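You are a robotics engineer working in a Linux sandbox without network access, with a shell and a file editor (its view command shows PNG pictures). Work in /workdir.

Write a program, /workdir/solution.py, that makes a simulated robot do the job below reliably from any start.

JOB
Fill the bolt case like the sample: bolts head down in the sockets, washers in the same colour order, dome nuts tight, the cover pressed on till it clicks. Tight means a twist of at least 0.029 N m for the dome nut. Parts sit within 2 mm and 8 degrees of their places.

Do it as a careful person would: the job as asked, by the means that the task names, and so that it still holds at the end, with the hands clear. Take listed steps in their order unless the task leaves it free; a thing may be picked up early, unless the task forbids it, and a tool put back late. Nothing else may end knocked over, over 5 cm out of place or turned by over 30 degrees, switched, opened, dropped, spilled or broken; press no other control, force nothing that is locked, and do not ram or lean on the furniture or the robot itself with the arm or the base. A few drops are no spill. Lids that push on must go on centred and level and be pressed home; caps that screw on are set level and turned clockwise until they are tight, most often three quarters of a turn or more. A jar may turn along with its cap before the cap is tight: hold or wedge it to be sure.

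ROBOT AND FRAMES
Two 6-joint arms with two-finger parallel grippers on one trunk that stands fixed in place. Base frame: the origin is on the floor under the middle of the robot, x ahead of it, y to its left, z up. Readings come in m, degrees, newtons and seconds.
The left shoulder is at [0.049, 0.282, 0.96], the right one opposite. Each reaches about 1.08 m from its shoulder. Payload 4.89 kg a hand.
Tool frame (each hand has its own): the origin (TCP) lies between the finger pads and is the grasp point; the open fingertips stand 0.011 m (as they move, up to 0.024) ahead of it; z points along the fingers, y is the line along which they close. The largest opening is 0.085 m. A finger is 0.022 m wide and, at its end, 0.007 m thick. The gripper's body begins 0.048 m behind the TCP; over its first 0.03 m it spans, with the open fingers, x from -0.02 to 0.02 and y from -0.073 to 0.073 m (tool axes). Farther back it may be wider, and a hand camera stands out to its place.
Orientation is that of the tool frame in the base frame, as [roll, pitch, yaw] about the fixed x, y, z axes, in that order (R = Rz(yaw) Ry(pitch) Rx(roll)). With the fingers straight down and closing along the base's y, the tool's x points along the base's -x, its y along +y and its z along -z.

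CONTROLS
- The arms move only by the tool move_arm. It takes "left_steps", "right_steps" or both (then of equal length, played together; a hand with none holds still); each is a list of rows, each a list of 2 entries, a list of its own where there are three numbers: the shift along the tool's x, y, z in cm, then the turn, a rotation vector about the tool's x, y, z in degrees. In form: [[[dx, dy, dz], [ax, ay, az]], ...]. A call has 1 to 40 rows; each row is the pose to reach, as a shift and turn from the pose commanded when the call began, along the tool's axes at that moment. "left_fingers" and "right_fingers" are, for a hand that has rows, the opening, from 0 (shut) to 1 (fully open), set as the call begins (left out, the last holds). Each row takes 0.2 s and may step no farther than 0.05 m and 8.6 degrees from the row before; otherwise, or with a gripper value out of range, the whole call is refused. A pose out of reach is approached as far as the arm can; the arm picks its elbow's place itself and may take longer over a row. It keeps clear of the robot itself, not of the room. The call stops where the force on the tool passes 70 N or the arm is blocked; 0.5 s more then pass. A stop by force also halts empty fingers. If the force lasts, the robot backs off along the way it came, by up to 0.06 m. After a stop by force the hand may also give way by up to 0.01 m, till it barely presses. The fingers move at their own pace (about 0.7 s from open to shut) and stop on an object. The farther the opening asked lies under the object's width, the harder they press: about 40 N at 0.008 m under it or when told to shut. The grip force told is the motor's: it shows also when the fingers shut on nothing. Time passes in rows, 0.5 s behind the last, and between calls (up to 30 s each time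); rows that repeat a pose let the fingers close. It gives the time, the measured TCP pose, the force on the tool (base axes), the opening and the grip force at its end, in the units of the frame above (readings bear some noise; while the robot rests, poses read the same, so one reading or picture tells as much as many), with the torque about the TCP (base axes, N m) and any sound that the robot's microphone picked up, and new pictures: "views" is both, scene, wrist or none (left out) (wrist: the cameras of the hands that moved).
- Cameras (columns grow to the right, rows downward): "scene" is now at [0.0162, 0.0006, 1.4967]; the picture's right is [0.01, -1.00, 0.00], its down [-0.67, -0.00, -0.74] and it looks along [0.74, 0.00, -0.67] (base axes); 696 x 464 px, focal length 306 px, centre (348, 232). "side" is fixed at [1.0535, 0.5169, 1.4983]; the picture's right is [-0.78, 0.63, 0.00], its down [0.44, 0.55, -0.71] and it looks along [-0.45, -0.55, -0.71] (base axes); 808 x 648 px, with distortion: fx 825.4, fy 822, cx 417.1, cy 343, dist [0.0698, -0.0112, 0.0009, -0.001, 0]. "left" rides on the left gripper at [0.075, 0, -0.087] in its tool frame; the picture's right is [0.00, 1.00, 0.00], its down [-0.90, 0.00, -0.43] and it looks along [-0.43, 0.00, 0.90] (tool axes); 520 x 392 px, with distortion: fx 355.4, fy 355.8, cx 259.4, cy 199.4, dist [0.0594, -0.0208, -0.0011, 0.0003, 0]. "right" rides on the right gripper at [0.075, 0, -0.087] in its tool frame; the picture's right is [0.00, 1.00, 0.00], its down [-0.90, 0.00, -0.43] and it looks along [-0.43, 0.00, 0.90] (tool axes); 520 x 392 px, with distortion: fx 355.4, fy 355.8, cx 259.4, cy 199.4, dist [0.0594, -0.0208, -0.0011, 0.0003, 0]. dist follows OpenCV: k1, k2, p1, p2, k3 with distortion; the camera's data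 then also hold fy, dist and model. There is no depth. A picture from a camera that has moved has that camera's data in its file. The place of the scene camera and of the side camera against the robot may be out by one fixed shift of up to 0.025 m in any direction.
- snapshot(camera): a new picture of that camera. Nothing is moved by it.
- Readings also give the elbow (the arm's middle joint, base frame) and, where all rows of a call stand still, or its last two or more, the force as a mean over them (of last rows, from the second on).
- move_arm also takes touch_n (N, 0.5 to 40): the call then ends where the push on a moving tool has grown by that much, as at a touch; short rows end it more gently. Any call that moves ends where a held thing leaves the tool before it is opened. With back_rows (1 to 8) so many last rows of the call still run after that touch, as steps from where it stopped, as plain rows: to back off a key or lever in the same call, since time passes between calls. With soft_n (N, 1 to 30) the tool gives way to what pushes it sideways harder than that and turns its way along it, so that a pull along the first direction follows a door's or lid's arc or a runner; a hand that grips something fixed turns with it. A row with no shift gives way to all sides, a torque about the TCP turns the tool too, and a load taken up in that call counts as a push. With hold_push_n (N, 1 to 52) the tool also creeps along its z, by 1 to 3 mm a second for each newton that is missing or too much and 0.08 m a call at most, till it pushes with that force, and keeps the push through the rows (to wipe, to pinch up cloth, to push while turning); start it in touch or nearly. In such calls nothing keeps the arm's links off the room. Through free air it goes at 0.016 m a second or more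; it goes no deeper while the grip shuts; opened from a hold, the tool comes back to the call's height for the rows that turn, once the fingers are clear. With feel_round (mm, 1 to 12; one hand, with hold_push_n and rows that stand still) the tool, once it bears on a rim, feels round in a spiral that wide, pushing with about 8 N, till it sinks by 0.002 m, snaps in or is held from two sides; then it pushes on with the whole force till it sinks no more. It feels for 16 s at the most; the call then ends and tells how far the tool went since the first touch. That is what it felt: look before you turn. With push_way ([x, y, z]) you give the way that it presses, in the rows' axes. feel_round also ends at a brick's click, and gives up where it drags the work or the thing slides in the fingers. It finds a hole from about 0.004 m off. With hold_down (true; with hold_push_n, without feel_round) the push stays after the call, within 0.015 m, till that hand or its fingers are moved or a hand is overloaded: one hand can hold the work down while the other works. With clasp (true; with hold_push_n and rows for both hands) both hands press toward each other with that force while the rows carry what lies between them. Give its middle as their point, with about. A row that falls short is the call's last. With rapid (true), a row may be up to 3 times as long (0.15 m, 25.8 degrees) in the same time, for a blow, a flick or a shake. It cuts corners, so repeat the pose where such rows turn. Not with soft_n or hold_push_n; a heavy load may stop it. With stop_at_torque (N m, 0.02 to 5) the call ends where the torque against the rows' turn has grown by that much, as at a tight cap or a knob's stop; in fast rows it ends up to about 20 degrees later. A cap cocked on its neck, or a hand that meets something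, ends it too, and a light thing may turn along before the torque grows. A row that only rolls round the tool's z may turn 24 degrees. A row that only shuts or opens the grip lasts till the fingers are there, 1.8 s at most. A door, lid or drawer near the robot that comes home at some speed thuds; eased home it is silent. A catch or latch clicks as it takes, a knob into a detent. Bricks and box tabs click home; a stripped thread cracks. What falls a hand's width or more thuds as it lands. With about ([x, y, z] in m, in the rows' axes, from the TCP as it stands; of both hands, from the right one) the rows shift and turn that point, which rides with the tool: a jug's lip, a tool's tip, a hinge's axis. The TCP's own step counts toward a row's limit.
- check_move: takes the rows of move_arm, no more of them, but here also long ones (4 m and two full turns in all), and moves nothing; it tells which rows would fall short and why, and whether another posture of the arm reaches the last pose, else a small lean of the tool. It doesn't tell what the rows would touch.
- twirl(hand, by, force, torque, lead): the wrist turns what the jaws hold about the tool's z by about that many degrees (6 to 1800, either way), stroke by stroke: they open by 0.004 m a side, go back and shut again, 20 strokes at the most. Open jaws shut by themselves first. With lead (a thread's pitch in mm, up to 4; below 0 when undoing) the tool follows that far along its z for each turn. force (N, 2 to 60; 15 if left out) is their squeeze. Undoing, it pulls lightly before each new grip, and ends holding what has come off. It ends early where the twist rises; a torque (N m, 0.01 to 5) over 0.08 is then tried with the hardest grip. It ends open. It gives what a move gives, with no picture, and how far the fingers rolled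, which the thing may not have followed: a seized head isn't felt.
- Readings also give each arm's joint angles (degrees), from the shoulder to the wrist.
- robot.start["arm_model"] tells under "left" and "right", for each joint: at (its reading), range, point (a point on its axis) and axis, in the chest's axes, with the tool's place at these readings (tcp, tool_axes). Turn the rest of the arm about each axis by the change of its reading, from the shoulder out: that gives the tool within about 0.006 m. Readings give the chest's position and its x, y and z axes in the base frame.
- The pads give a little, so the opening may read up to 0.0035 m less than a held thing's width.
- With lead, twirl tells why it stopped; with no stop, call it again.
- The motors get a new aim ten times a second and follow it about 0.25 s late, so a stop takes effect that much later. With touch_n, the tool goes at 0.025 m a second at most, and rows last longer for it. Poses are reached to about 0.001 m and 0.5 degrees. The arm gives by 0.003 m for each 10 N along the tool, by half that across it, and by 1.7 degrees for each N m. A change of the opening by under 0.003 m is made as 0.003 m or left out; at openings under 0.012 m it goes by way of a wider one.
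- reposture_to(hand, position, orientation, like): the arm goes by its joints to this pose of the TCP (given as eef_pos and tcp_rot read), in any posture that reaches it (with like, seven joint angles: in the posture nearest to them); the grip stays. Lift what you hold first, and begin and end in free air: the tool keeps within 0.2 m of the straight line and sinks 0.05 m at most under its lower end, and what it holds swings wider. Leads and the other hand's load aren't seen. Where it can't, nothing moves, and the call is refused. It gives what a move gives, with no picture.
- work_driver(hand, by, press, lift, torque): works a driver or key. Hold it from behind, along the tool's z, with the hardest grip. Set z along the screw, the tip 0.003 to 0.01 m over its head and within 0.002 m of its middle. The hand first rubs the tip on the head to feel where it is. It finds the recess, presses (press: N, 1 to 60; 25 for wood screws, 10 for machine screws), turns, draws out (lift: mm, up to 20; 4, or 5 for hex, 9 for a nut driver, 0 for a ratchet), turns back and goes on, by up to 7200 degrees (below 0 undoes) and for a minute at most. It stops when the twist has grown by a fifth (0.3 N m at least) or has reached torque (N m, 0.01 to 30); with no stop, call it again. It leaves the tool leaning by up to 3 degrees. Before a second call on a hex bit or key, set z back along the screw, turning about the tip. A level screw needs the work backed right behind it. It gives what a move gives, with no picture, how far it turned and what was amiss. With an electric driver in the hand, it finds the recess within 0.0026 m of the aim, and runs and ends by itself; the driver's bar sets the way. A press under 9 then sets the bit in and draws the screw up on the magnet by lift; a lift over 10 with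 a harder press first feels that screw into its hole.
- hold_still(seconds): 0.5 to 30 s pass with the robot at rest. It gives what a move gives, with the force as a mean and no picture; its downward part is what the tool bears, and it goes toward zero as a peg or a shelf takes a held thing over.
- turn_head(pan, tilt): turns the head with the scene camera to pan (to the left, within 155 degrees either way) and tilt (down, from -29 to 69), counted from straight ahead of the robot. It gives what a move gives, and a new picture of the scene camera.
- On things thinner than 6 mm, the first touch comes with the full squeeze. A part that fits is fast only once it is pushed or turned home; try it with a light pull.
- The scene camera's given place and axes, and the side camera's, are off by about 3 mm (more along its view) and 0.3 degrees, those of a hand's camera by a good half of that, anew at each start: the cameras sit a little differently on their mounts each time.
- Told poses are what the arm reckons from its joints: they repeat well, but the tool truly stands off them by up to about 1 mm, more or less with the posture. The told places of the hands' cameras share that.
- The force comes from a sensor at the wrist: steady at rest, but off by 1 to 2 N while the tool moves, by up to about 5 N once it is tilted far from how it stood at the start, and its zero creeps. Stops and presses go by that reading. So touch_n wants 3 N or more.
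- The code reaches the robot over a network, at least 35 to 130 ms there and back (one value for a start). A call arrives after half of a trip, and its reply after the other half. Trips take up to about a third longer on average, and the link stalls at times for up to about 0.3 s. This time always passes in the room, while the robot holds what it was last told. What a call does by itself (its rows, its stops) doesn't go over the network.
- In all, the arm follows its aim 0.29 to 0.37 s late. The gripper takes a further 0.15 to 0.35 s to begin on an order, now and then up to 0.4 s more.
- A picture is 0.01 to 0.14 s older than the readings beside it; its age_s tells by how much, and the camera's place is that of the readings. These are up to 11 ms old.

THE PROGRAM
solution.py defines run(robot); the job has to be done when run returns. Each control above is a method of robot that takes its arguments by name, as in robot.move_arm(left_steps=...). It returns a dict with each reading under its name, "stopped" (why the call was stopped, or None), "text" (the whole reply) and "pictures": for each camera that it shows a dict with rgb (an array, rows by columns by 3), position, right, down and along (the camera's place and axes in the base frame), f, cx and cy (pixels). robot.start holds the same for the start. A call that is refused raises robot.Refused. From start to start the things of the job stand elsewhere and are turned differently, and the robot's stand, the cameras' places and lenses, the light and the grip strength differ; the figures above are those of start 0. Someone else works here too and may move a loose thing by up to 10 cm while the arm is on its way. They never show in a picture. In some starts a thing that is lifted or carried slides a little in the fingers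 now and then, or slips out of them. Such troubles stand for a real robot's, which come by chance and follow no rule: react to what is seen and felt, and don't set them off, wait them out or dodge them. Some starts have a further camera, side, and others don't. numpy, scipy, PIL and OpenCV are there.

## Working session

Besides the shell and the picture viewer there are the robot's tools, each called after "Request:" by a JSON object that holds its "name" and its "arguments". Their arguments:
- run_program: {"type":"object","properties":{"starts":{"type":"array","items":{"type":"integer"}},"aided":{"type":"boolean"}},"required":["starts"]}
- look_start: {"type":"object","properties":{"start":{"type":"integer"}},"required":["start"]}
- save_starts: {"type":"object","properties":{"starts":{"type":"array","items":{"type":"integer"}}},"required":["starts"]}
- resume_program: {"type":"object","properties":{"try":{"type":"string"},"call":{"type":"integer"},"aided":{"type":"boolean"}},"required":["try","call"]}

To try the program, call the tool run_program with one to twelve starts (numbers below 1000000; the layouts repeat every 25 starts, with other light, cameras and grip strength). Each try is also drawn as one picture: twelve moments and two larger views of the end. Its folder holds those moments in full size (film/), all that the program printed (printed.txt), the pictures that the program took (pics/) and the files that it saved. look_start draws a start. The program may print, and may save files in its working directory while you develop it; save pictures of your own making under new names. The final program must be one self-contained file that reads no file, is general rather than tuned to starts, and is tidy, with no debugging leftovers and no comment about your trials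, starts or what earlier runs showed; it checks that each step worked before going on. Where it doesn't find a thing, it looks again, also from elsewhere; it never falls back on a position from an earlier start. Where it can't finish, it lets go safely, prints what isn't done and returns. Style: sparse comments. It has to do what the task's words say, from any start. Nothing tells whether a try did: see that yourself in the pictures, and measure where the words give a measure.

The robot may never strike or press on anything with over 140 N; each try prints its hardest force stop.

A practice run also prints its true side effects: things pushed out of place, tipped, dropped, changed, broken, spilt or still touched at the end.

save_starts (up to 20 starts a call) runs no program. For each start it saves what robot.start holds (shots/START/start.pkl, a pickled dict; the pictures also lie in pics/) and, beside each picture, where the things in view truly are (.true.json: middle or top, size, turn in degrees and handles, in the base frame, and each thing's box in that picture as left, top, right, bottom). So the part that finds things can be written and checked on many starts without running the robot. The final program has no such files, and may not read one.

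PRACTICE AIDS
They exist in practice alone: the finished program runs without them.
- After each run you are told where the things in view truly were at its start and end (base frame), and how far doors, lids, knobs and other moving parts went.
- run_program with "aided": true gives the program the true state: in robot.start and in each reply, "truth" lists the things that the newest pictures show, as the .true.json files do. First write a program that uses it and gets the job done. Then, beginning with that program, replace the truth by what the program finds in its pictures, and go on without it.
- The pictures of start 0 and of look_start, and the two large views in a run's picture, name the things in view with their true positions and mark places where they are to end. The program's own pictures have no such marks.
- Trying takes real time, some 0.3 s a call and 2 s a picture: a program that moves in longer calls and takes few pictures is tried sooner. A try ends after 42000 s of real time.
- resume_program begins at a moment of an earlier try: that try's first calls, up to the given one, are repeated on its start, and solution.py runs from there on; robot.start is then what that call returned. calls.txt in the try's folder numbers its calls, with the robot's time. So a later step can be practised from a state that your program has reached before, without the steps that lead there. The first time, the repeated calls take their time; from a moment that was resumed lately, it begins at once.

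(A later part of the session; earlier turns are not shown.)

```bash
cd /workdir && cat src/f_work.py
```

```text
# By kind: what is there before it, the height over the collar at which it meets that, and at which it ends
STACK = {"bolt": (SOCKET, 0.0, -HEAD_HEIGHT), "washer": (BOLT_IN_SOCKET, BOLT_TIP, 0.0),
         "nut": (WASHER_ON_BOLT, BOLT_TIP, WASHER_HEIGHT)}
FREE_STROKES, TIGHT_STROKE, BRAKE_PUSH = 14, 79, 18
TRIES = 8


@dataclass
class Hold:
    """A part in the hand: its foot in the tool frame, and its yaw less the tool's."""
    part: Part
    plan: Plan
    foot: np.ndarray
    twist: float
    width: float
    edges: np.ndarray

    def pose(self, at, yaw):
        axes = tool_axes(yaw, self.plan.lean)
        return at - axes @ self.foot, axes

    def arc(self, at, start, end):
        """Poses that turn the part where it stands."""
        return [self.pose(at, yaw) for yaw in np.linspace(start, end, int(abs(end - start) / 24.5) + 2)[1:]]

    def at(self):
        return self.plan.arm.tcp + self.plan.arm.axes @ self.foot

    def lost(self):
        return self.plan.arm.opening < self.width - 3 * MM


class Job(Bench):
    def __init__(self, robot):
        super().__init__(robot)
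        self.hold = None

    def collar(self, arm, socket):
        return arm.on_table(self.from_tray(0, SOCKET_YS[socket])) + UP * COLLAR_TOP

    # Taking and putting down

    def fetch(self, wanted, goal, goal_yaw, screw=False):
        """Takes up one of the wanted parts so that it can be brought to the goal."""
        self.search(wanted)
        if not wanted():
            raise Mishap("the part was not found")
        options = [(plan_carry(arm, part, goal, goal_yaw, self.blocks(part), screw), part)
                   for part in wanted() for arm in self.arms]
        plan, part = min(options, key=lambda option: option[0].cost)
        if np.isinf(plan.cost):
            self.relay(wanted(), goal, goal_yaw, screw)
            return self.fetch(wanted, goal, goal_yaw, screw)
        self.pick(part, plan)
        return self.hold

    def relay(self, parts, goal, goal_yaw, screw):
        """Moves a part to a place from which an arm can bring it to the goal."""
        for part in parts:
            blocks = self.blocks(part)
            for spot in self.free_spots(self.from_tray(-0.12, 0) * [1, 0, 1], 0.028)[:60:4]:
                moved = replace(part, at=spot)
                plan = min((plan_carry(arm, part, spot, None, blocks) for arm in self.arms), key=lambda p: p.cost)
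                moved.yaw += plan.place_yaw - plan.pick_yaw
                if np.isfinite(plan.cost) and any(np.isfinite(
                        plan_carry(arm, moved, goal, goal_yaw, blocks, screw).cost) for arm in self.arms):
                    dbg("relay to", spot)  # DEV
                    self.pick(part, plan)
                    return self.set_down(spot, plan.place_yaw)
        self.parts = [part for part in self.parts if part not in parts]
        raise Mishap(f"a {parts[0].kind} is out of reach")

    def look_closely(self, arm, view, part):
        """The part as the picture shows it, or None if it isn't there."""
        at = arm.on_table(part.at)
        if part.kind == "cover":
            seen = fit_cover(view, at, part.yaw)
        else:
            seen = identify(view, at, 5 * MM, ["washer"] if part.kind == "washer" else ["bolt", "nut"])
        dbg("  look", seen)  # DEV
        same = part.kind != "washer" or abs(wrap(seen.hue - part.hue, 360)) < 20
        return seen if same and seen.share > 0.85 * LEAST_SHARE[seen.kind] else None

    def pick(self, part, plan):
        arm, kind = plan.arm, part.kind
        dbg("pick", part, arm.side, plan.cost, plan.lean, plan.pick_yaw, plan.place_yaw)  # DEV
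        width, wide, _ = GRIPS[kind]
        tcp, axes = grip_pose(kind, arm.on_table(part.at), plan.pick_yaw, plan.lean)
        view = self.go(arm, *arm.within_reach(tcp + UP * (0.1 if kind == "cover" else LOOK_RISE), axes), wide, True)
        seen = self.look_closely(arm, view, part)
        self.parts.remove(part)
        if seen is None:
            self.scan(arm, part.at)
            raise Mishap(f"the {kind} was not where it had been")
        self.observe(arm, view, seen.at, (0.07, 0.1) if kind == "cover" else (0.05, 0.05), cover=False)
        self.parts = [other for other in self.parts if np.linalg.norm(other.at - seen.at) > 9 * MM] + [seen]
        if seen.kind != kind:
            seen.boltness *= 10
            raise Mishap(f"the {kind} was a {seen.kind}")
        yaw = plan.pick_yaw + (wrap(seen.yaw - part.yaw, 60) if kind in ("nut", "cover") else 0)
        if np.isinf(pose_costs(arm, kind, seen.at, [yaw], plan.lean, self.blocks(seen), 0.02)[0]):
            raise Mishap(f"there is no room to grip the {kind}")
        tcp, axes = grip_pose(kind, seen.at, yaw, plan.lean)
        arm.move(tcp + UP * 25 * MM, axes)
        arm.move(tcp, step=4 * MM, rest=1, touch_n=6)
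        if arm.stopped:
            raise Mishap(f"the fingers met something above the {kind}")
        arm.set_fingers(width - 5 * MM if kind == "cover" else 0, views="wrist")
        dbg("  grip", arm.opening * 1000, arm.reply[arm.side + "_finger_force"])  # DEV
        if not -3 * MM < arm.opening - width < 1.2 * MM:
            arm.set_fingers(wide)
            raise Mishap(f"the grip missed the {kind}")
        foot = arm.axes.T @ (seen.at - arm.tcp) * [1, 0, 1]
        self.parts.remove(seen)
        self.hold = Hold(seen, replace(plan, pick_yaw=yaw), foot, seen.yaw - yaw_of(arm.axes), arm.opening,
                         edges_in_gap(arm.view(), foot))

    def bring(self, at, yaw):
        """Carries the held part over a place, checks that it still sits as it did, and gives the picture."""
        hold, arm = self.hold, self.hold.plan.arm
        view = self.go(arm, *hold.pose(at, yaw), look=True)
        if hold.lost():
            raise Mishap(f"the {hold.part.kind} slipped out of the fingers")
        shift = slide(hold.edges, edges_in_gap(view, hold.foot))
        dbg("  in hand", shift * 1000, arm.opening * 1000, hold.at() * 1000, near_truth(arm))  # DEV
        if abs(shift) > 0.5 * MM:
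            raise Mishap(f"the {hold.part.kind} slid in the fingers")
        return view

    def let_go(self, rise=30 * MM, **options):
        arm = self.hold.plan.arm
        arm.release(self.hold.width + 8 * MM)
        self.hold = None
        arm.move(arm.aim + UP * rise, step=0.012, **options)

    def set_down(self, spot, yaw):
        """Stands the held part on the table."""
        hold, arm = self.hold, self.hold.plan.arm
        spot = arm.on_table(spot)
        self.go(arm, *hold.pose(spot + UP * 20 * MM, yaw))
        arm.move(arm.aim - UP * 10 * MM, step=4 * MM, touch_n=5)
        if not arm.stopped:
            arm.touch_down(20 * MM)
        self.parts.append(replace(hold.part, at=arm.on_table(hold.at()), yaw=yaw + hold.twist))
        self.let_go()

    def recover(self):
        """After a mishap: puts back what the hand holds, or looks for what it lost."""
        if self.hold and not self.hold.lost():
            self.set_down(self.hold.part.at, self.hold.plan.pick_yaw)
        elif self.hold:
            arm, at = self.hold.plan.arm, self.hold.at()
            self.hold = None
            self.scan(arm, arm.on_table(at))

    def attempt(self, step, *details):
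        for tries_left in reversed(range(TRIES)):
            try:
                self.recover()
                return step(*details)
            except Mishap as mishap:
                dbg("MISHAP", mishap)  # DEV
                if not tries_left:
                    raise

    # Filling the sockets

    def lower_onto(self, socket, yaw):
        """Lowers the held part onto a socket till it touches; gives the collar's middle."""
        hold, arm = self.hold, self.hold.plan.arm
        shape, entry, end = STACK[hold.part.kind]
        collar = self.collar(arm, socket)
        view = self.bring(collar + UP * LOOK_RISE, yaw)
        fit = locate(view, shape, collar, 4 * MM, yaw=self.tray_yaw)
        dbg("  target", (fit.at - collar) * 1000, fit.share)  # DEV
        if fit.share < 0.35:
            raise Mishap(f"socket {socket + 1} doesn't look ready for its {hold.part.kind}")
        arm.move(hold.pose(fit.at + UP * (entry + 10 * MM), yaw)[0], step=4 * MM, touch_n=6)
        if arm.stopped:
            raise Mishap(f"the {hold.part.kind} met something above its socket")
        arm.settle(*hold.pose(fit.at + UP * (entry + 4 * MM), yaw))
        met = arm.touch_down(entry - end + 12 * MM)
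        dbg("  touch", met, (hold.at() - fit.at) * 1000, arm.force, near_truth(arm))  # DEV
        if hold.lost() or not met:
            raise Mishap(f"the {hold.part.kind} did not meet its socket")
        return fit.at

    def loose(self, kind):
        return [part for part in self.parts if part.kind == kind]

    def hex_parts(self, kind):
        """The loose bolts or nuts; failing those, any that were not clearly seen to be of the other kind."""
        if not self.loose(kind):
            for part in self.loose("nut" if kind == "bolt" else "bolt"):
                if abs(part.boltness) < 1:
                    part.kind, part.boltness = kind, 0.0
        return self.loose(kind)

    def set_bolt(self, socket):
        flats = self.tray_yaw + 30
        hold = self.fetch(lambda: self.hex_parts("bolt"), self.collar(self.arms[0], socket), flats)
        arm, yaw = hold.plan.arm, hold.plan.place_yaw
        yaw += wrap(flats - hold.twist - yaw, 60)
        for _ in range(3):
            collar = self.lower_onto(socket, yaw)
            if hold.at()[2] < collar[2] - 0.8 * MM:
                break
        else:
            arm.move(arm.aim, rest=1, hold_push_n=8, feel_round=2, push_way=(arm.aim_axes.T @ -UP).tolist())
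            arm.bear_down(3)
            dbg("  felt", (hold.at() - collar) * 1000, arm.force, near_truth(arm))  # DEV
        self.let_go(15 * MM)
        height = self.feel_top(arm, collar + UP * BOLT_TIP, 2.2 * MM, 7 * MM, 6 * MM)
        dbg("  bolt tip", height and (height - collar[2]) * 1000, near_truth(arm))  # DEV
        if height is None or abs(height - collar[2] - BOLT_TIP) > 1.8 * MM:
            raise Trouble(f"the bolt did not go down into socket {socket + 1}")

    def washers_for(self, socket):
        """The loose washers whose colour is nearer to this socket's in the sample than to any other's."""
        return [part for part in self.loose("washer")
                if np.argmin(np.abs(wrap(np.array(self.hues) - part.hue, 360))) == socket]

    def set_washer(self, socket):
        hold = self.fetch(lambda: self.washers_for(socket), self.collar(self.arms[0], socket), None)
        arm = hold.plan.arm
        for _ in range(3):
            collar = self.lower_onto(socket, hold.plan.place_yaw)
            if hold.at()[2] < collar[2] + 6 * MM:
                break
        else:
            raise Mishap("the washer did not go over its bolt")
        self.let_go(collar[2] + LOOK_RISE - hold.at()[2], rest=1, views="wrist")
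        view = arm.view()
        fit = locate(view, WASHER_ON_BOLT, collar, 4 * MM)
        dbg("  washer", (fit.at - collar) * 1000, fit.share, washer_hue(view, fit.at), near_truth(arm))  # DEV
        if np.linalg.norm(fit.at - collar) > 1.5 * MM or not abs(wrap(washer_hue(view, fit.at) - hold.part.hue, 360)) < 20:
            raise Trouble(f"the washer doesn't lie flat in socket {socket + 1}")

    def set_nut(self, socket):
        hold = self.fetch(lambda: self.hex_parts("nut"), self.collar(self.arms[0], socket), None, screw=True)
        arm = hold.plan.arm
        collar = self.lower_onto(socket, hold.plan.place_yaw)
        if hold.at()[2] > collar[2] + BOLT_TIP + 2 * MM:
            raise Mishap("the nut did not go onto its bolt")
        self.run_down(collar)
        self.tighten(collar)
        self.let_go(12 * MM)
        top = collar + UP * (WASHER_HEIGHT + NUT_HEIGHT)
        height = self.feel_top(arm, top, 0, 7 * MM, 5 * MM)
        dbg("  nut top", height and (height - collar[2]) * 1000, near_truth(arm))  # DEV
        if height is None or abs(height - top[2]) > 1.8 * MM:
            raise Trouble(f"the nut in socket {socket + 1} is not down on its washer")

    def run_down(self, collar):
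        """Turns the held nut clockwise, stroke by stroke, till it is nearly on its washer."""
        hold, arm = self.hold, self.hold.plan.arm
        start, wide = hold.plan.place_yaw, GRIPS["nut"][1]
        tcp, axes = grip_pose("nut", np.zeros(3), 0, hold.plan.lean)
        for stroke in range(FREE_STROKES):
            foot = collar + UP * (BOLT_TIP - MM - (stroke + 0.5) * STROKE / 360 * THREAD_PITCH)
            arm.follow([hold.pose(foot, start)] * 4 + hold.arc(foot, start, start - STROKE), 0, rapid=True)
            dbg("   stroke", stroke, arm.opening * 1000, arm.force, (hold.at() - foot) * 1000, near_truth(arm))  # DEV
            if hold.lost():
                raise Mishap("the nut came off its bolt")
            hold.foot = -axes.T @ tcp
            arm.follow([arm.stay()] * 4 + hold.arc(foot, start - STROKE, start), wide, rapid=True)

    def tighten(self, collar):
        """Turns the nut on, with a push, till its bolt turns with it.

        The twist is too small for the wrist to feel. But a nut that is down takes the bolt's head along against
        the socket's walls, and is seen to spring round when let go. Quick strokes under a push brake the head
        with more than the twist asked for.
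        """
        hold, arm = self.hold, self.hold.plan.arm
        seat = collar + UP * WASHER_HEIGHT
        yaw, middle, springs = hold.plan.place_yaw, hold.plan.place_yaw - 20, 0
        for _ in range(16):
            arm.set_fingers(0)
            if hold.lost():
                raise Mishap("the nut came off its bolt")
            arm.bear_down(BRAKE_PUSH)
            sunk = np.append(seat[:2], (arm.aim + arm.aim_axes @ hold.foot)[2])
            arm.follow(hold.arc(sunk, yaw, yaw - TIGHT_STROKE), rapid=True)
            held = arm.force, (hold.at() - seat) * 1000  # DEV
            arm.bear_down(3, rows=3)
            arm.release(GRIPS["nut"][1], views="wrist")
            yaw -= TIGHT_STROKE
            spring = wrap(locate(arm.view(), NUT, seat, 2 * MM, hexagonal=True).yaw - 30 - yaw, 60)
            springs += abs(spring) > 9
            dbg("   tight", spring, springs, *held, near_truth(arm))  # DEV
            if springs == 3:
                return
            back = middle + wrap(yaw + spring - middle, 60)
            arm.follow(hold.arc(seat + UP * 0.7 * MM, yaw, back), rapid=True)
            yaw = back
        raise Trouble("a nut does not get tight")

    # The cover

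    def set_cover(self):
        seat = self.tray + UP * COVER_SEAT
        hold = self.fetch(lambda: self.loose("cover"), seat, self.tray_yaw)
        arm = hold.plan.arm
        seat, yaw = self.seat_of_cover(arm), hold.plan.place_yaw
        self.bring(seat + UP * LOOK_RISE, yaw)
        arm.move(hold.pose(seat + UP * 14 * MM, yaw)[0], step=4 * MM, touch_n=6)
        if not arm.stopped:
            arm.settle(*hold.pose(seat + UP * 10 * MM, yaw))
            arm.touch_down(18 * MM)
        dbg("  cover", (hold.at() - seat) * 1000, arm.force, near_truth(arm))  # DEV
        if hold.lost() or hold.at()[2] > seat[2] + 2.5 * MM:
            raise Mishap("the cover did not go over the tray")
        self.let_go()

    def seat_of_cover(self, arm):
        return arm.on_table(self.tray) + UP * COVER_SEAT

    def press_cover(self):
        arm = self.nearest_arm(self.tray)
        top = self.seat_of_cover(arm) + UP * COVER_HEIGHT
        height = self.feel_top(arm, top, 1.0, 10 * MM, 5 * MM)
        dbg("  cover top", height and (height - top[2]) * 1000, near_truth(arm))  # DEV
        if height is None:
            raise Trouble("the cover is not on the tray")
        for force in (25, 38, 50):
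            arm.bear_down(force, rows=8)
            arm.bear_down(3)
            dbg("  sounds", arm.sounds, near_truth(arm))  # DEV
            if any("snap" in sound or "click" in sound for each in self.arms for sound in each.sounds):
                return
        raise Trouble("the cover did not click")

    def clear_hands(self):
        """Stands down whatever is held, and takes both arms away."""
        try:
            self.recover()
        except Trouble:
            if self.hold:
                self.let_go()
        for arm in self.arms:
            self.park(arm)


def run(robot):
    job = Job(robot)  # FINAL
    job, skip = dev_job(robot)  # DEV
    steps = [("look over the table", job.survey)]
    for name, step in (("bolt", job.set_bolt), ("washer", job.set_washer), ("nut", job.set_nut)):
        steps += [(f"{name} {socket + 1}", partial(step, socket)) for socket in range(len(SOCKET_YS))]
    steps += [("set the cover on", job.set_cover), ("press the cover home", job.press_cover)]
    steps = steps[skip:]  # DEV
    try:
        while steps:
            step_mark(job, steps)  # DEV
            job.attempt(steps[0][1])
            steps.pop(0)
        print("The case is filled and closed.")
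    except (Trouble, robot.Refused) as trouble:
        print(f"Stopped: {trouble}. Not done: {', '.join(name for name, _ in steps)}.")
    job.clear_hands()
```

```bash
cd /workdir && cat harness.py dev.py st.py mkresume.py z2.py exp2.py; ls runs; nproc; free -g
```

```text
# ---- dev harness
import pickle as _pk, time as _tm, traceback as _tb
np.set_printoptions(suppress=True,precision=4,linewidth=200,legacy='1.25')
_dbg=[]
def dbg(*a,sep=' '):
    def f(x):
        if isinstance(x,Part): return '%s %s yaw %.0f sh %.2f hue %.0f b %.2f'%(x.kind,np.round(x.at*1000,1),x.yaw,x.share,x.hue,x.boltness)
        if isinstance(x,(float,np.floating)): return '%.4g'%x
        if isinstance(x,np.ndarray) and np.abs(x).max()>2: return str(np.round(x,1))
        return str(x)
    _dbg.append(('[%d] '%REC.n if REC else '')+sep.join(map(f,a)))
REC=None
def near_truth(arm):
    out=[]
    for t in (arm.reply.get("truth") or []):
        if np.linalg.norm(np.array(t['centre'])[:2]-arm.tcp[:2])<0.02 and 'tray' not in t['name']: out.append('%s(%d,%d,%d y%d t%d)'%(t['name'].split()[-1][:4],*np.round(np.array(t['centre'])*1000),t['yaw'],t['tilt']))
    return ' '.join(out)
class _Rec:
    def __init__(s,r): s._r=r; s.log=[]; s.start=r.start; s.Refused=r.Refused; s.n=0
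    def __getattr__(s,k):
        f=getattr(s._r,k)
        def g(**a):
            o=f(**a); s.n+=1
            s.log.append((k,a,{x:y for x,y in o.items()}))
            if o.get('heard'): dbg('HEARD',o['heard'])
            if o.get('stopped') and 'changed by as much' not in o['stopped']: dbg('STOPPED',o['stopped'])
            return o
        return g
_run=run
def run(robot):
    global REC
    REC=r=_Rec(robot); t0=_tm.time()
    try: _run(r)
    except BaseException:
        dbg(_tb.format_exc()); raise
    finally:
        dbg('real time',_tm.time()-t0)
        st={k:v for k,v in robot.start.items() if k!='pictures'}
        _pk.dump((st,r.log),open('log.pkl','wb'))
        open('debug.txt','w').write('\n'.join(_dbg)+'\n')
def freeze(job):
    """the job's state as plain data"""
    import copy
    def plain(x):
        if isinstance(x,Arm): return ('arm',x.side)
        if isinstance(x,(Part,Plan,Hold)): return (type(x).__name__,{k:plain(v) for k,v in vars(x).items()})
        if isinstance(x,(list,set)): return type(x)(plain(v) for v in x)
        return x
    return _pk.dumps(({k:plain(v) for k,v in vars(job).items()},
        [{k:(v if k!='reply' else {a:b for a,b in v.items() if a!='pictures'}) for k,v in vars(a).items() if k!='robot'} for a in job.arms]))
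def thaw(robot,text):
    import base64,zlib
    d,arms=_pk.loads(zlib.decompress(base64.b64decode(text)))
    A={}
    for a in arms:
        A[a['side']]=arm=object.__new__(Arm); vars(arm).update(a); arm.robot=robot
    def real(x):
        if isinstance(x,tuple) and len(x)==2 and isinstance(x[0],str):
            if x[0]=='arm': return A[x[1]]
            o=object.__new__(globals()[x[0]]); vars(o).update({k:real(v) for k,v in x[1].items()}); return o
        if isinstance(x,(list,set)): return type(x)(real(v) for v in x)
        return x
    job=object.__new__(Job); vars(job).update({k:real(v) for k,v in d.items()})
    return job

STATES={}
def step_mark(job,steps):
    dbg("==",steps[0][0],max(a.reply["clock"] for a in job.arms))
    if REC:
        import base64,zlib
        STATES[REC.n]=(15-len(steps),base64.b64encode(zlib.compress(freeze(job))).decode())
        _pk.dump(STATES,open('states.pkl','wb'))
def dev_job(robot):
    if 'STATE' in globals(): return thaw(robot,STATE),SKIP
    return Job(robot),0
import glob,pickle,json,sys,time
src=''.join(open(f).read()+'\n' for f in sorted(glob.glob('/workdir/src/*.py')))
exec(compile(src+open('/workdir/harness.py').read(),'src','exec'))
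from mont import mont
np.set_printoptions(suppress=True,precision=4,linewidth=170)
def load(d):
    st,log=pickle.load(open(d+'/log.pkl','rb')); V=[]
    for i,(k,a,o) in enumerate(log):
        for side in ('left','right'):
            if side in (o.get('pictures') or {}) and side+'_eef_pos' in o:
                v=View(o['pictures'][side],o[side+'_eef_pos'],o[side+'_opening'],np.zeros(6)); v.side=side; v.call=i+1; v.opening=o[side+'_opening']; v.reply=o; V.append(v)
    return st,log,V
def bgr(x): return cv2.cvtColor(x,cv2.COLOR_RGB2BGR)
def truth(s):
    th={}
    for f in glob.glob(f'/workdir/shots/{s%25}/pics/*.true.json'):
        for t in json.load(open(f))['things']: th[(t['name'],tuple(t['centre']))]=t
    return list(th.values())
"""st.py rundir call: state.py from the step mark at that call"""
import sys,pickle
S=pickle.load(open(sys.argv[1]+'/states.pkl','rb')); k,t=S[int(sys.argv[2])]
open('state.py','w').write('STATE=%r\nSKIP=%d\n'%(t,k))
"""mkresume.py rundir call [srcdir]: replays the log to get the job's state at that call -> state.py"""
import sys,glob,pickle,base64,zlib
d,N=sys.argv[1],int(sys.argv[2]); sd=sys.argv[3] if len(sys.argv)>3 else 'src'
src=''.join(l for f in sorted(glob.glob(sd+'/*.py')) for l in open(f) if not l.rstrip().endswith('# FINAL'))
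exec(compile(src+open('harness.py').read(),'src','exec'))
st,log=pickle.load(open(d+'/log.pkl','rb'))
class Stop(BaseException): pass
class Fake:
    Refused=KeyError
    def __init__(s): s.start=st; s.n=0
    def __getattr__(s,k):
        def g(**a):
            if s.n>=N: raise Stop
            s.n+=1; return log[s.n-1][2]
        return g
jobs=[]; J=Job
class Job(J):
    def __init__(s,r): super().__init__(r); jobs.append(s)
try: _run(Fake())
except Stop: pass
open('state.py','w').write('STATE=%r\n'%base64.b64encode(zlib.compress(freeze(jobs[0]))).decode())
print('\n'.join(_dbg[-3:]))
from dev import *
d=sys.argv[1]; calls=[int(c) for c in sys.argv[2].split(',')]
st,log,V=load(d)
ims=[]
for v in V:
    if v.call in calls:
        im=bgr(v.rgb)
        c=v.project(v.tcp+v.tool[:,2]*0.022); 
        x,y=int(c[0]),int(c[1]); r=int(sys.argv[3]) if len(sys.argv)>3 else 60
        im=cv2.copyMakeBorder(im,r,r,r,r,cv2.BORDER_CONSTANT)
        cr=cv2.resize(im[y:y+2*r,x:x+2*r],(480,480),interpolation=cv2.INTER_CUBIC)
        cv2.putText(cr,str(v.call),(5,20),0,0.7,(0,255,255),2); ims.append(cr)
mont(ims,int(sys.argv[4]) if len(sys.argv)>4 else 3,'v/a.png',1)
def rel(arm):
    T={t['name'].split()[-1]:t for t in arm.reply['truth'] if np.linalg.norm(np.array(t['centre'])[:2]-arm.tcp[:2])<0.019}
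    if 'bolt' not in T or 'nut' not in T: return str({k:t['yaw'] for k,t in T.items()})
    b,n=T['bolt'],T['nut']
    return 'phi %5.1f rel %5.1f nut %6.1f at %s t%.0f'%(wrap(30-b['yaw'],60),(n['yaw']-b['yaw'])%360,n['yaw'],np.array(n['centre'])*1000,n['tilt'])
def run(robot):
    job=thaw(robot,STATE); hold=job.hold; arm=hold.plan.arm
    collar=arm.on_table(arm.tcp+arm.axes@hold.foot)+UP*COLLAR_TOP
    first=yaw=yaw_of(arm.aim_axes); height=hold.at()[2]-collar[2]
    dbg('begin',yaw,height*1000,rel(arm),collar*1000)
    def arc(a,b,h,step=24.5):
        n=max(1,int(np.ceil(abs(a-b)/step))); return [hold.pose(collar+UP*h,y) for y in np.linspace(a,b,n+1)[1:]]
    def here(n): return [(arm.aim,arm.aim_axes)]*n
    def bear(f,n=3):
        arm.follow(here(n),hold_push_n=f,push_way=(arm.aim_axes.T@-UP).tolist()); arm.aim=arm.tcp-UP*f*GIVE_PER_NEWTON
    for k,(by,push) in enumerate([(120,0),(120,0),(79,18),(79,18),(79,18),(79,18),(79,18),(101,18),(101,18),(79,25),(79,25)]):
        if not push:
            arm.follow(here(3)+arc(yaw,yaw-by,height),opening=0,rapid=True)
        else:
            arm.set_fingers(0); op=arm.opening
            bear(push,5); f0=arm.force; h0=hold.at()[2]-collar[2]
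            sunk=(arm.aim+arm.aim_axes@hold.foot-collar)[2]
            arm.follow(arc(yaw,yaw-by,sunk),rapid=True)
            dbg('   op',op*1000,f0,h0*1000,sunk*1000,'end',arm.force,(hold.at()-collar)*1000)
            bear(3)
        yaw-=by
        a=rel(arm); dbg('   ',(hold.at()-collar)*1000,arm.force,arm.opening*1000)
        height=max(height-by/360*MM,WASHER_HEIGHT)
        arm.set_fingers(20*MM,views='wrist')
        fit=locate(arm.view(),NUT,collar+UP*WASHER_HEIGHT,2*MM,True); spring=wrap(fit.yaw-yaw-30,60)
        dbg(k,by,push,a,'->',rel(arm),'seen spring %.1f share %.2f'%(spring,fit.share))
        back=first-20+wrap(yaw+(spring if push else 0)-first+20,60)
        arm.follow(arc(yaw,back,height),rapid=True); yaw=back
        dbg('   back',yaw,(hold.at()-collar)*1000)
003_start0
004_start0
005_start0
006_start11
006_start13
006_start15
006_start17
006_start18
006_start19
006_start3
006_start5
007_start0
007_start17
008_start0
009_start0
010_start0
011_start0
012_start0
013_start0
014_start0
015_start0
016_start0
017_start0
018_start0
018_start11
019_start0
020_start11
021_start11
022_start11
023_start1
023_start12
023_start13
023_start18
023_start2
023_start4
2
               total        used        free      shared  buff/cache   available
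Mem:               3           0           3           0           0           3
Swap:              0           0           0
```

View /workdir/start0/pics/000_scene.png

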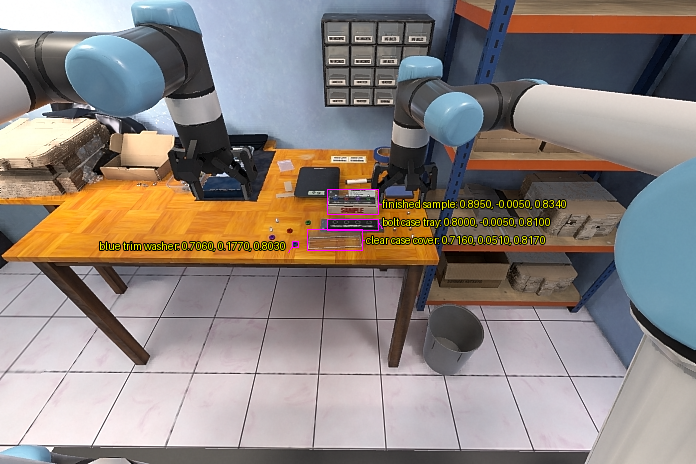

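```bash
cd /workdir && ls runs/023_start1 runs/023_start1/film; grep -v blob runs/023_start1/debug.txt | cut -c1-220 | head -150
```

```text
runs/023_start1:
calls.txt
debug.txt
film
film.png
log.pkl
pics
printed.txt
solution.py
states.pkl

runs/023_start1/film:
00_0s.png
01_44s.png
02_89s.png
03_154s.png
04_217s.png
05_304s.png
06_422s.png
07_582s.png
08_760s.png
09_936s.png
10_1095s.png
11_1249s.png
[0] == look over the table 0
[4] tray [ 0.7999 -0.107   0.7998] -0.01198 [ 0.8943 -0.1071  0.7998] [ 142.5 -100.5   -4.6 -136.2]
[5]       cover cover [ 691.7 -130.6  799.8] yaw -12 sh 0.76 hue 0 b 0.00
[16] right table 0.7994 mount [ 0.732   1.6775  1.2103 -0.5646  1.5145 -0.7003] 0.06896
[29] left table 0.7994 mount [ 0.0425 -0.6518 -0.0266 -0.4578 -1.6742 -0.6695] 0.03766
[31] tray
[ 0.7999 -0.1049  0.7998]
0.09085
cover [ 691.7 -130.6  799.8] yaw -12 sh 0.76 hue 0 b 0.00
nut [ 762.5 -337.8  799.8] yaw 38 sh 0.75 hue 0 b -0.29
nut [ 766.9 -248.1  799.8] yaw 3 sh 0.59 hue 0 b -0.47
nut [ 833.1 -254.8  799.8] yaw 10 sh 0.71 hue 0 b -0.36
nut [ 871.4 -278.2  799.8] yaw 3 sh 0.75 hue 0 b -0.48
bolt [682.8  89.3 799.8] yaw 21 sh 0.84 hue 0 b 0.16
bolt [710.  165.2 799.8] yaw 31 sh 0.87 hue 0 b 0.25
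washer [743.4 117.7 799.8] yaw 0 sh 0.63 hue 145 b 0.00
washer [756.1  52.7 799.8] yaw 0 sh 0.48 hue 1 b 0.00
bolt [835.7  62.9 799.8] yaw 28 sh 0.88 hue 0 b 0.49
bolt [877.4  78.7 799.8] yaw 41 sh 0.86 hue 0 b 0.46
washer [894.6  40.6 799.8] yaw 0 sh 0.60 hue -89 b 0.00
washer [912.8 106.4 799.8] yaw 0 sh 0.65 hue -139 b 0.00
[31] == bolt 1 118.9
[31] pick bolt [710.  165.2 799.8] yaw 31 sh 0.87 hue 0 b 0.25 right 1.518 0 16.46 15.09
[32]   look bolt [709.7 164.  799.4] yaw 30 sh 0.77 hue 0 b 0.32
[35]   grip 5.2 21.8
[36]    match 1 0.8056
[36]   in hand 0 5.2 [ 799.6 -162.3  855.6] bolt(800,-162,864 y-148 t0)
[36]   target [-0.332  -0.0561  0.    ] 0.6743
[39]   touch True [ 0.3 -0.3 -4. ] [ 0.2 -0.1  1.2] bolt(800,-162,821 y-148 t0)
[44]   bolt tip 11.71 bolt(800,-162,821 y-148 t0)
[44] == bolt 2 149.7
[44] pick bolt [682.8  89.3 799.8] yaw 21 sh 0.84 hue 0 b 0.16 right 1.919 0 6.108 15.09
[45]   look bolt [682.4  88.3 799.4] yaw 20 sh 0.76 hue 0 b 0.27
[48]   grip 5.2 21.6
[49]    match 1 0.7733
[49]   in hand 0 5.2 [ 800.2 -123.7  857. ] bolt(800,-124,866 y92 t0)
[49]   target [-0.3172 -0.1543  0.    ] 0.6853
[60]   touch True [ 0.   0.2 -3.8] [-0.5  0.   1. ] bolt(800,-124,821 y92 t0)
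[65]   bolt tip 11.78 bolt(800,-124,821 y92 t0)
[65] == bolt 3 188
[65] pick bolt [877.4  78.7 799.8] yaw 41 sh 0.86 hue 0 b 0.46 left 0.778 0 -18.73 -29.91
[67]   look bolt [882.7  77.8 799.4] yaw 30 sh 0.14 hue 0 b 0.01
[68] MISHAP the bolt was not where it had been
[68] pick bolt [848.1 167.3 799.4] yaw 33 sh 0.87 hue 0 b 0.18 left 0.9839 0 -11.52 -14.91
[69]   look bolt [848.1 167.6 799.4] yaw 35 sh 0.76 hue 0 b 0.36
[72]   grip 5.2 22.2
[73]    match 1 0.7185
[73]   in hand 0 5.2 [799.7 -86.1 856.9] bolt(800,-86,865 y30 t0)
[73]   target [-0.1628  0.141   0.    ] 0.7425
[78]   touch True [-0.1 -0.  -3.9] [0.4 0.4 0.9] bolt(800,-86,821 y30 t0)
[83]   bolt tip 11.78 bolt(800,-86,821 y30 t0)
[83] == bolt 4 233
[83] pick bolt [836.4  61.6 799.4] yaw 25 sh 0.90 hue 0 b 0.49 left 0.9104 0 -19.64 -14.91
[84]   look bolt [836.4  61.5 799.4] yaw 26 sh 0.74 hue 0 b 0.33
[87]   grip 5.2 22.3
[88]    match 1 0.7421
[88]   in hand 0 5.2 [799.3 -48.2 856.7] bolt(800,-48,865 y-90 t0)
[88]   target [-0.191  -0.0129  0.    ] 0.7174
[91]   touch True [ 0.4 -0.3 -4.3] [0.2 0.3 1.2] bolt(800,-48,821 y-90 t0)
[96]   bolt tip 12 bolt(800,-48,821 y-90 t0)
[96] == washer 1 261.6
[96] pick washer [743.4 117.7 799.8] yaw 0 sh 0.63 hue 145 b 0.00 right 5.391 0 30 15
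[98]   look washer [743.2 116.8 799.4] yaw 0 sh 0.63 hue 147 b 0.00
[101]   grip 19.2 23.5
[102]    match 1 0.8261
[102]   in hand 0 19.2 [ 800.1 -162.3  856.3] bolt(800,-162,821 y-148 t0) wash(801,-162,860 y-59 t0)
[102]   target [-0.524  -0.3503  0.    ] 0.6373
[111]   touch True [ 0.1194  0.1924 -0.3   ] [ 0.  -0.2  1. ] bolt(800,-162,821 y-148 t0) wash(800,-162,820 y-59 t0)
[113]   washer [0.0937 0.3957 0.    ] 0.5149 146.5 bolt(800,-162,821 y-148 t0) wash(800,-162,820 y-60 t0)
[113] == washer 2 300
[113] pick washer [895.9  39.  799.4] yaw 0 sh 0.74 hue -90 b 0.00 left 13.36 5 -60 -30
[115]   look washer [896.2  39.  799.4] yaw 0 sh 0.48 hue -84 b 0.00
[118]   grip 19.6 24
[119]    match 1 0.8877
[119]   in hand 0 19.6 [ 800.1 -123.7  856. ] bolt(800,-124,821 y92 t0) wash(801,-124,860 y-38 t0)
[119]   target [-0.0239 -0.0526  0.    ] 0.6475
[130]   touch True [ 0.3578 -0.1957 -0.5002] [0.1 0.1 0.7] bolt(800,-124,821 y92 t0) wash(801,-125,820 y-37 t0)
[132]   washer [0.0878 0.0438 0.    ] 0.46 -86.38 bolt(800,-124,821 y92 t0) wash(801,-124,820 y-37 t0)
[132] == washer 3 338.9
[132] pick washer [756.1  52.7 799.8] yaw 0 sh 0.48 hue 1 b 0.00 right 5.318 0 30 15
[134]   look washer [756.2  51.6 799.4] yaw 0 sh 0.50 hue 0 b 0.00
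[137]   grip 19.2 24.2
[138]    match 1 0.8567
[138]   in hand 0 19.2 [799.8 -86.2 856.1] wash(800,-86,860 y-22 t0) bolt(800,-86,821 y30 t0)
[138]   target [-0.2454 -0.3291  0.    ] 0.6177
[145]   touch True [-0.0801 -0.1107 -0.2948] [ 0.4 -0.4  1.4] wash(800,-86,820 y-22 t0) bolt(800,-86,821 y30 t0)
[147]   washer [-0.0282  0.0066  0.    ] 0.6044 0 wash(800,-86,820 y-22 t0) bolt(800,-86,821 y30 t0)
[147] == washer 4 374.4
[147] pick washer [914.1 104.9 799.4] yaw 0 sh 0.80 hue -139 b 0.00 left 10.53 5 -15 -15
[149]   look washer [914.7 105.1 799.4] yaw 0 sh 0.61 hue -139 b 0.00
[152]   grip 19.6 23.6
[153]    match 1 0.7153
[153]   in hand 0 19.6 [798.8 -47.8 856.4] bolt(800,-48,821 y-90 t0) wash(800,-48,860 y-131 t0)
[153]   target [-0.1239 -0.0613  0.    ] 0.6007
[160]   touch True [-0.0529 -0.0121 -0.4006] [-0.1  0.7  0.6] bolt(800,-48,821 y-90 t0) wash(800,-48,820 y-131 t0)
[162]   washer [ 0.0507 -0.0602  0.    ] 0.6095 -139.1 bolt(800,-48,821 y-90 t0) wash(800,-48,820 y-131 t0)
[162] == nut 1 408.9
[162] pick nut [ 762.5 -337.8  799.8] yaw 38 sh 0.75 hue 0 b -0.29 right 19.13 0 7.982 15
[164]   look nut [ 761.8 -335.8  799.4] yaw 41 sh 0.58 hue 0 b -0.30
[167]   grip 10 23.3
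[168]    match 1 0.884
[168]   in hand 0 10 [ 799.7 -161.8  856.3] bolt(800,-162,821 y-148 t0) wash(800,-162,820 y-60 t0) nut(800,-162,863 y-73 t0)
[168]   target [-0.4105 -0.0813  0.    ] 0.4912
[179]   touch True [-0.4  0.2 11.5] [ 0.4 -0.5  1.4] bolt(800,-162,821 y-150 t0) wash(800,-162,820 y-60 t0) nut(800,-162,834 y-73 t0)
[180]    stroke 0 10 [ 0.5 -0.1  2. ] [0.6266 0.4038 0.0669] bolt(800,-162,821 y-152 t0) wash(800,-162,820 y-62 t0) nut(800,-162,834 y167 t0)
[182]    stroke 1 10 [ 0.3 -0.4  0.5] [ 0.0431 -0.0649 -0.6736] bolt(800,-162,821 y-157 t0) wash(800,-162,820 y-67 t0) nut(800,-162,834 y46 t0)
[184]    stroke 2 10 [ 0.4 -0.7  0.3] [ 0.1522 -0.3293  0.2599] bolt(800,-162,821 y-157 t1) wash(800,-162,820 y-67 t1) nut(800,-162,834 y-74 t1)
[186]    stroke 3 10 [ 0.6 -0.8  0.5] [-0.0684 -0.3295 -0.0071] bolt(800,-162,821 y-157 t1) wash(800,-162,820 y-67 t1) nut(800,-162,833 y166 t1)
[188]    stroke 4 10 [ 0.2 -1.3  0.1] [-0.0362 -0.2853 -0.0736] bolt(800,-162,821 y-157 t1) wash(800,-162,820 y-67 t1) nut(800,-162,833 y46 t1)
[190]    stroke 5 10 [ 0.9 -0.8  0.6] [ 0.1756 -0.2413 -0.0404] bolt(800,-162,821 y-157 t1) wash(800,-162,820 y-67 t1) nut(800,-162,833 y-74 t1)
[192]    stroke 6 10 [0. 0. 1.] [-0.3006  0.2263  0.0929] bolt(800,-162,821 y-157 t1) wash(800,-162,820 y-66 t1) nut(799,-162,832 y166 t1)
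[194]    stroke 7 10 [ 0.3 -1.1  0.1] [ 0.2877 -0.0179 -0.0738] bolt(800,-162,821 y-157 t1) wash(800,-162,820 y-67 t1) nut(800,-162,832 y46 t1)
[196]    stroke 8 10 [ 0.1 -0.8  0.6] [ 0.1197  0.047  -0.1403] bolt(800,-162,821 y-157 t0) wash(800,-162,820 y-68 t0) nut(800,-162,831 y-74 t0)
[198]    stroke 9 10 [ 0.  -0.9  0.6] [-0.0566 -0.0855  0.0928] bolt(800,-162,821 y-157 t0) wash(800,-162,820 y-67 t0) nut(800,-162,831 y166 t0)
[200]    stroke 10 10 [ 0.8 -0.1  0.4] [-0.0802 -0.0735  0.1263] bolt(800,-162,821 y-157 t0) wash(800,-162,820 y-67 t0) nut(800,-162,831 y46 t1)
[202]    stroke 11 10 [ 0.9 -0.4  0.1] [-0.0485 -0.4293 -0.0401] bolt(800,-162,821 y-157 t0) wash(800,-163,820 y-68 t0) nut(800,-162,830 y-74 t0)
[204]    stroke 12 10 [ 0.6 -1.1  0.3] [ 0.0993 -0.0738 -0.0071] bolt(800,-162,821 y-157 t1) wash(800,-163,820 y-68 t1) nut(800,-162,830 y166 t1)
[206]    stroke 13 10 [ 0.  -1.4  0. ] [-0.1242 -0.2617  0.0264] bolt(800,-162,821 y-157 t1) wash(800,-163,820 y-68 t1) nut(800,-162,830 y47 t1)
[209]    press 18 [ 800.2 -162.   847.1] [-1.1 -0.6 17. ] None
[211]    press 3 [ 799.7 -162.2  847.3] [ 1.4 -1.8  4. ] None
[212]    tight -0.3514 0 [-1.5 -3.5 17. ] [ 0.3816 -0.4665 -1.1736] bolt(800,-162,821 y-155 t0) wash(800,-162,820 y-66 t0) nut(800,-162,830 y-34 t0)
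[215]    press 18 [ 798.9 -161.5  847.3] [-3.6 -2.4 17.3] None
[217]    press 3 [ 799.7 -162.2  847.2] [-0.6  0.9  3.4] None
[218]    tight -10.22 1 [-3.9  0.5 17.2] [-0.1621  0.3597 -1.3738] bolt(800,-162,821 y154 t0) wash(800,-163,820 y-119 t0) nut(800,-162,829 y-121 t0)
[221]    press 18 [ 799.7 -162.1  847.2] [-5.  -2.4 19.1] None
[223]    press 3 [ 799.9 -161.9  847.2] [1.9 0.  3.9] None
[224]    tight 12.88 2 [-0.8 -1.4 18.3] [ 0.7527  0.0207 -1.2734] bolt(800,-162,821 y86 t0) wash(799,-162,820 y172 t0) nut(800,-162,829 y170 t0)
[227]    press 18 [ 800.2 -162.2  847.1] [-4.9 -2.4 18.9] None
[229]    press 3 [ 799.8 -162.3  847.1] [ 1.  -2.   3.4] None
[230]    tight 9.432 3 [-3.2 -3.3 18.4] [ 0.3769 -0.5256 -1.3734] bolt(801,-162,821 y12 t3) wash(801,-161,820 y98 t3) nut(801,-161,829 y96 t3)
[235]   nut top 18.19 bolt(800,-162,821 y26 t0) wash(800,-162,820 y112 t0) nut(800,-162,829 y110 t0)
[235] == nut 2 572.9
[235] pick nut [ 833.1 -254.8  799.8] yaw 10 sh 0.71 hue 0 b -0.36 right 20.27 0 -19.92 15
[236]   look nut [ 831.9 -253.1  799.4] yaw 11 sh 0.58 hue 0 b -0.29
[239]   grip 10 24.2
[240]    match 0.8622 0.5174
[240]   in hand 0 10 [ 799.7 -123.9  856.2] bolt(800,-124,821 y91 t0) wash(800,-125,820 y-37 t0) nut(800,-124,863 y165 t1)
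[240]   target [-0.3395 -0.6112  0.    ] 0.4365
[245]   touch True [ 0.  -0.1 11.2] [ 0.6 -0.6  1.5] bolt(800,-124,821 y91 t0) wash(800,-125,820 y-37 t0) nut(800,-124,834 y165 t0)
[246]    stroke 0 10 [1.1 0.1 1.2] [-0.1291  0.0096  0.1677] bolt(800,-125,821 y84 t0) wash(800,-125,820 y-45 t0) nut(800,-125,834 y45 t0)
[248]    stroke 1 10 [0.8 0.  0.4] [-0.0906  0.0358 -0.1733] bolt(800,-124,821 y83 t1) wash(800,-125,820 y-46 t1) nut(800,-124,834 y-74 t1)
[250]    stroke 2 10 [ 0.  -0.7  0.5] [-0.3439  0.2118 -0.0403] bolt(800,-124,821 y83 t0) wash(800,-125,820 y-46 t0) nut(799,-124,834 y167 t0)
[252]    stroke 3 10 [ 0.2 -0.3  0.5] [-0.3353 -0.0315  0.093 ] bolt(800,-124,821 y83 t0) wash(800,-125,820 y-47 t0) nut(800,-124,833 y45 t0)
[254]    stroke 4 10 [-0.3 -0.5  0.7] [ 0.3528 -0.0349 -0.0734] bolt(800,-124,821 y83 t1) wash(801,-125,820 y-46 t1) nut(800,-124,833 y-74 t1)
[256]    stroke 5 10 [ 0.4 -0.2 -0.1] [ 0.2446  0.6682 -0.1403] bolt(800,-125,821 y83 t1) wash(800,-125,820 y-46 t1) nut(800,-125,833 y165 t1)
[258]    stroke 6 10 [ 0.7 -0.2  0.5] [ 0.1444  0.3676 -0.107 ] bolt(800,-125,821 y83 t1) wash(800,-125,820 y-46 t1) nut(800,-125,832 y46 t1)
[260]    stroke 7 10 [ 0.9 -0.8  0.3] [ 0.3445  0.3679 -0.0737] bolt(800,-124,821 y83 t0) wash(800,-125,820 y-49 t0) nut(800,-124,832 y-75 t1)
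[262]    stroke 8 10 [ 0.2 -0.4  0.3] [-0.0557  0.0885  0.1595] bolt(800,-125,821 y83 t2) wash(800,-125,820 y-49 t2) nut(799,-125,832 y166 t2)
[264]    stroke 9 10 [1.4 0.  0.6] [0.0323 0.1649 0.293 ] bolt(800,-125,821 y84 t0) wash(800,-125,820 y-48 t0) nut(800,-125,831 y46 t0)
[266]    stroke 10 10 [-0.4 -0.9  0.2] [0.1206 0.0209 0.0263] bolt(800,-125,821 y83 t1) wash(800,-125,820 y-49 t1) nut(800,-125,831 y-74 t1)
```

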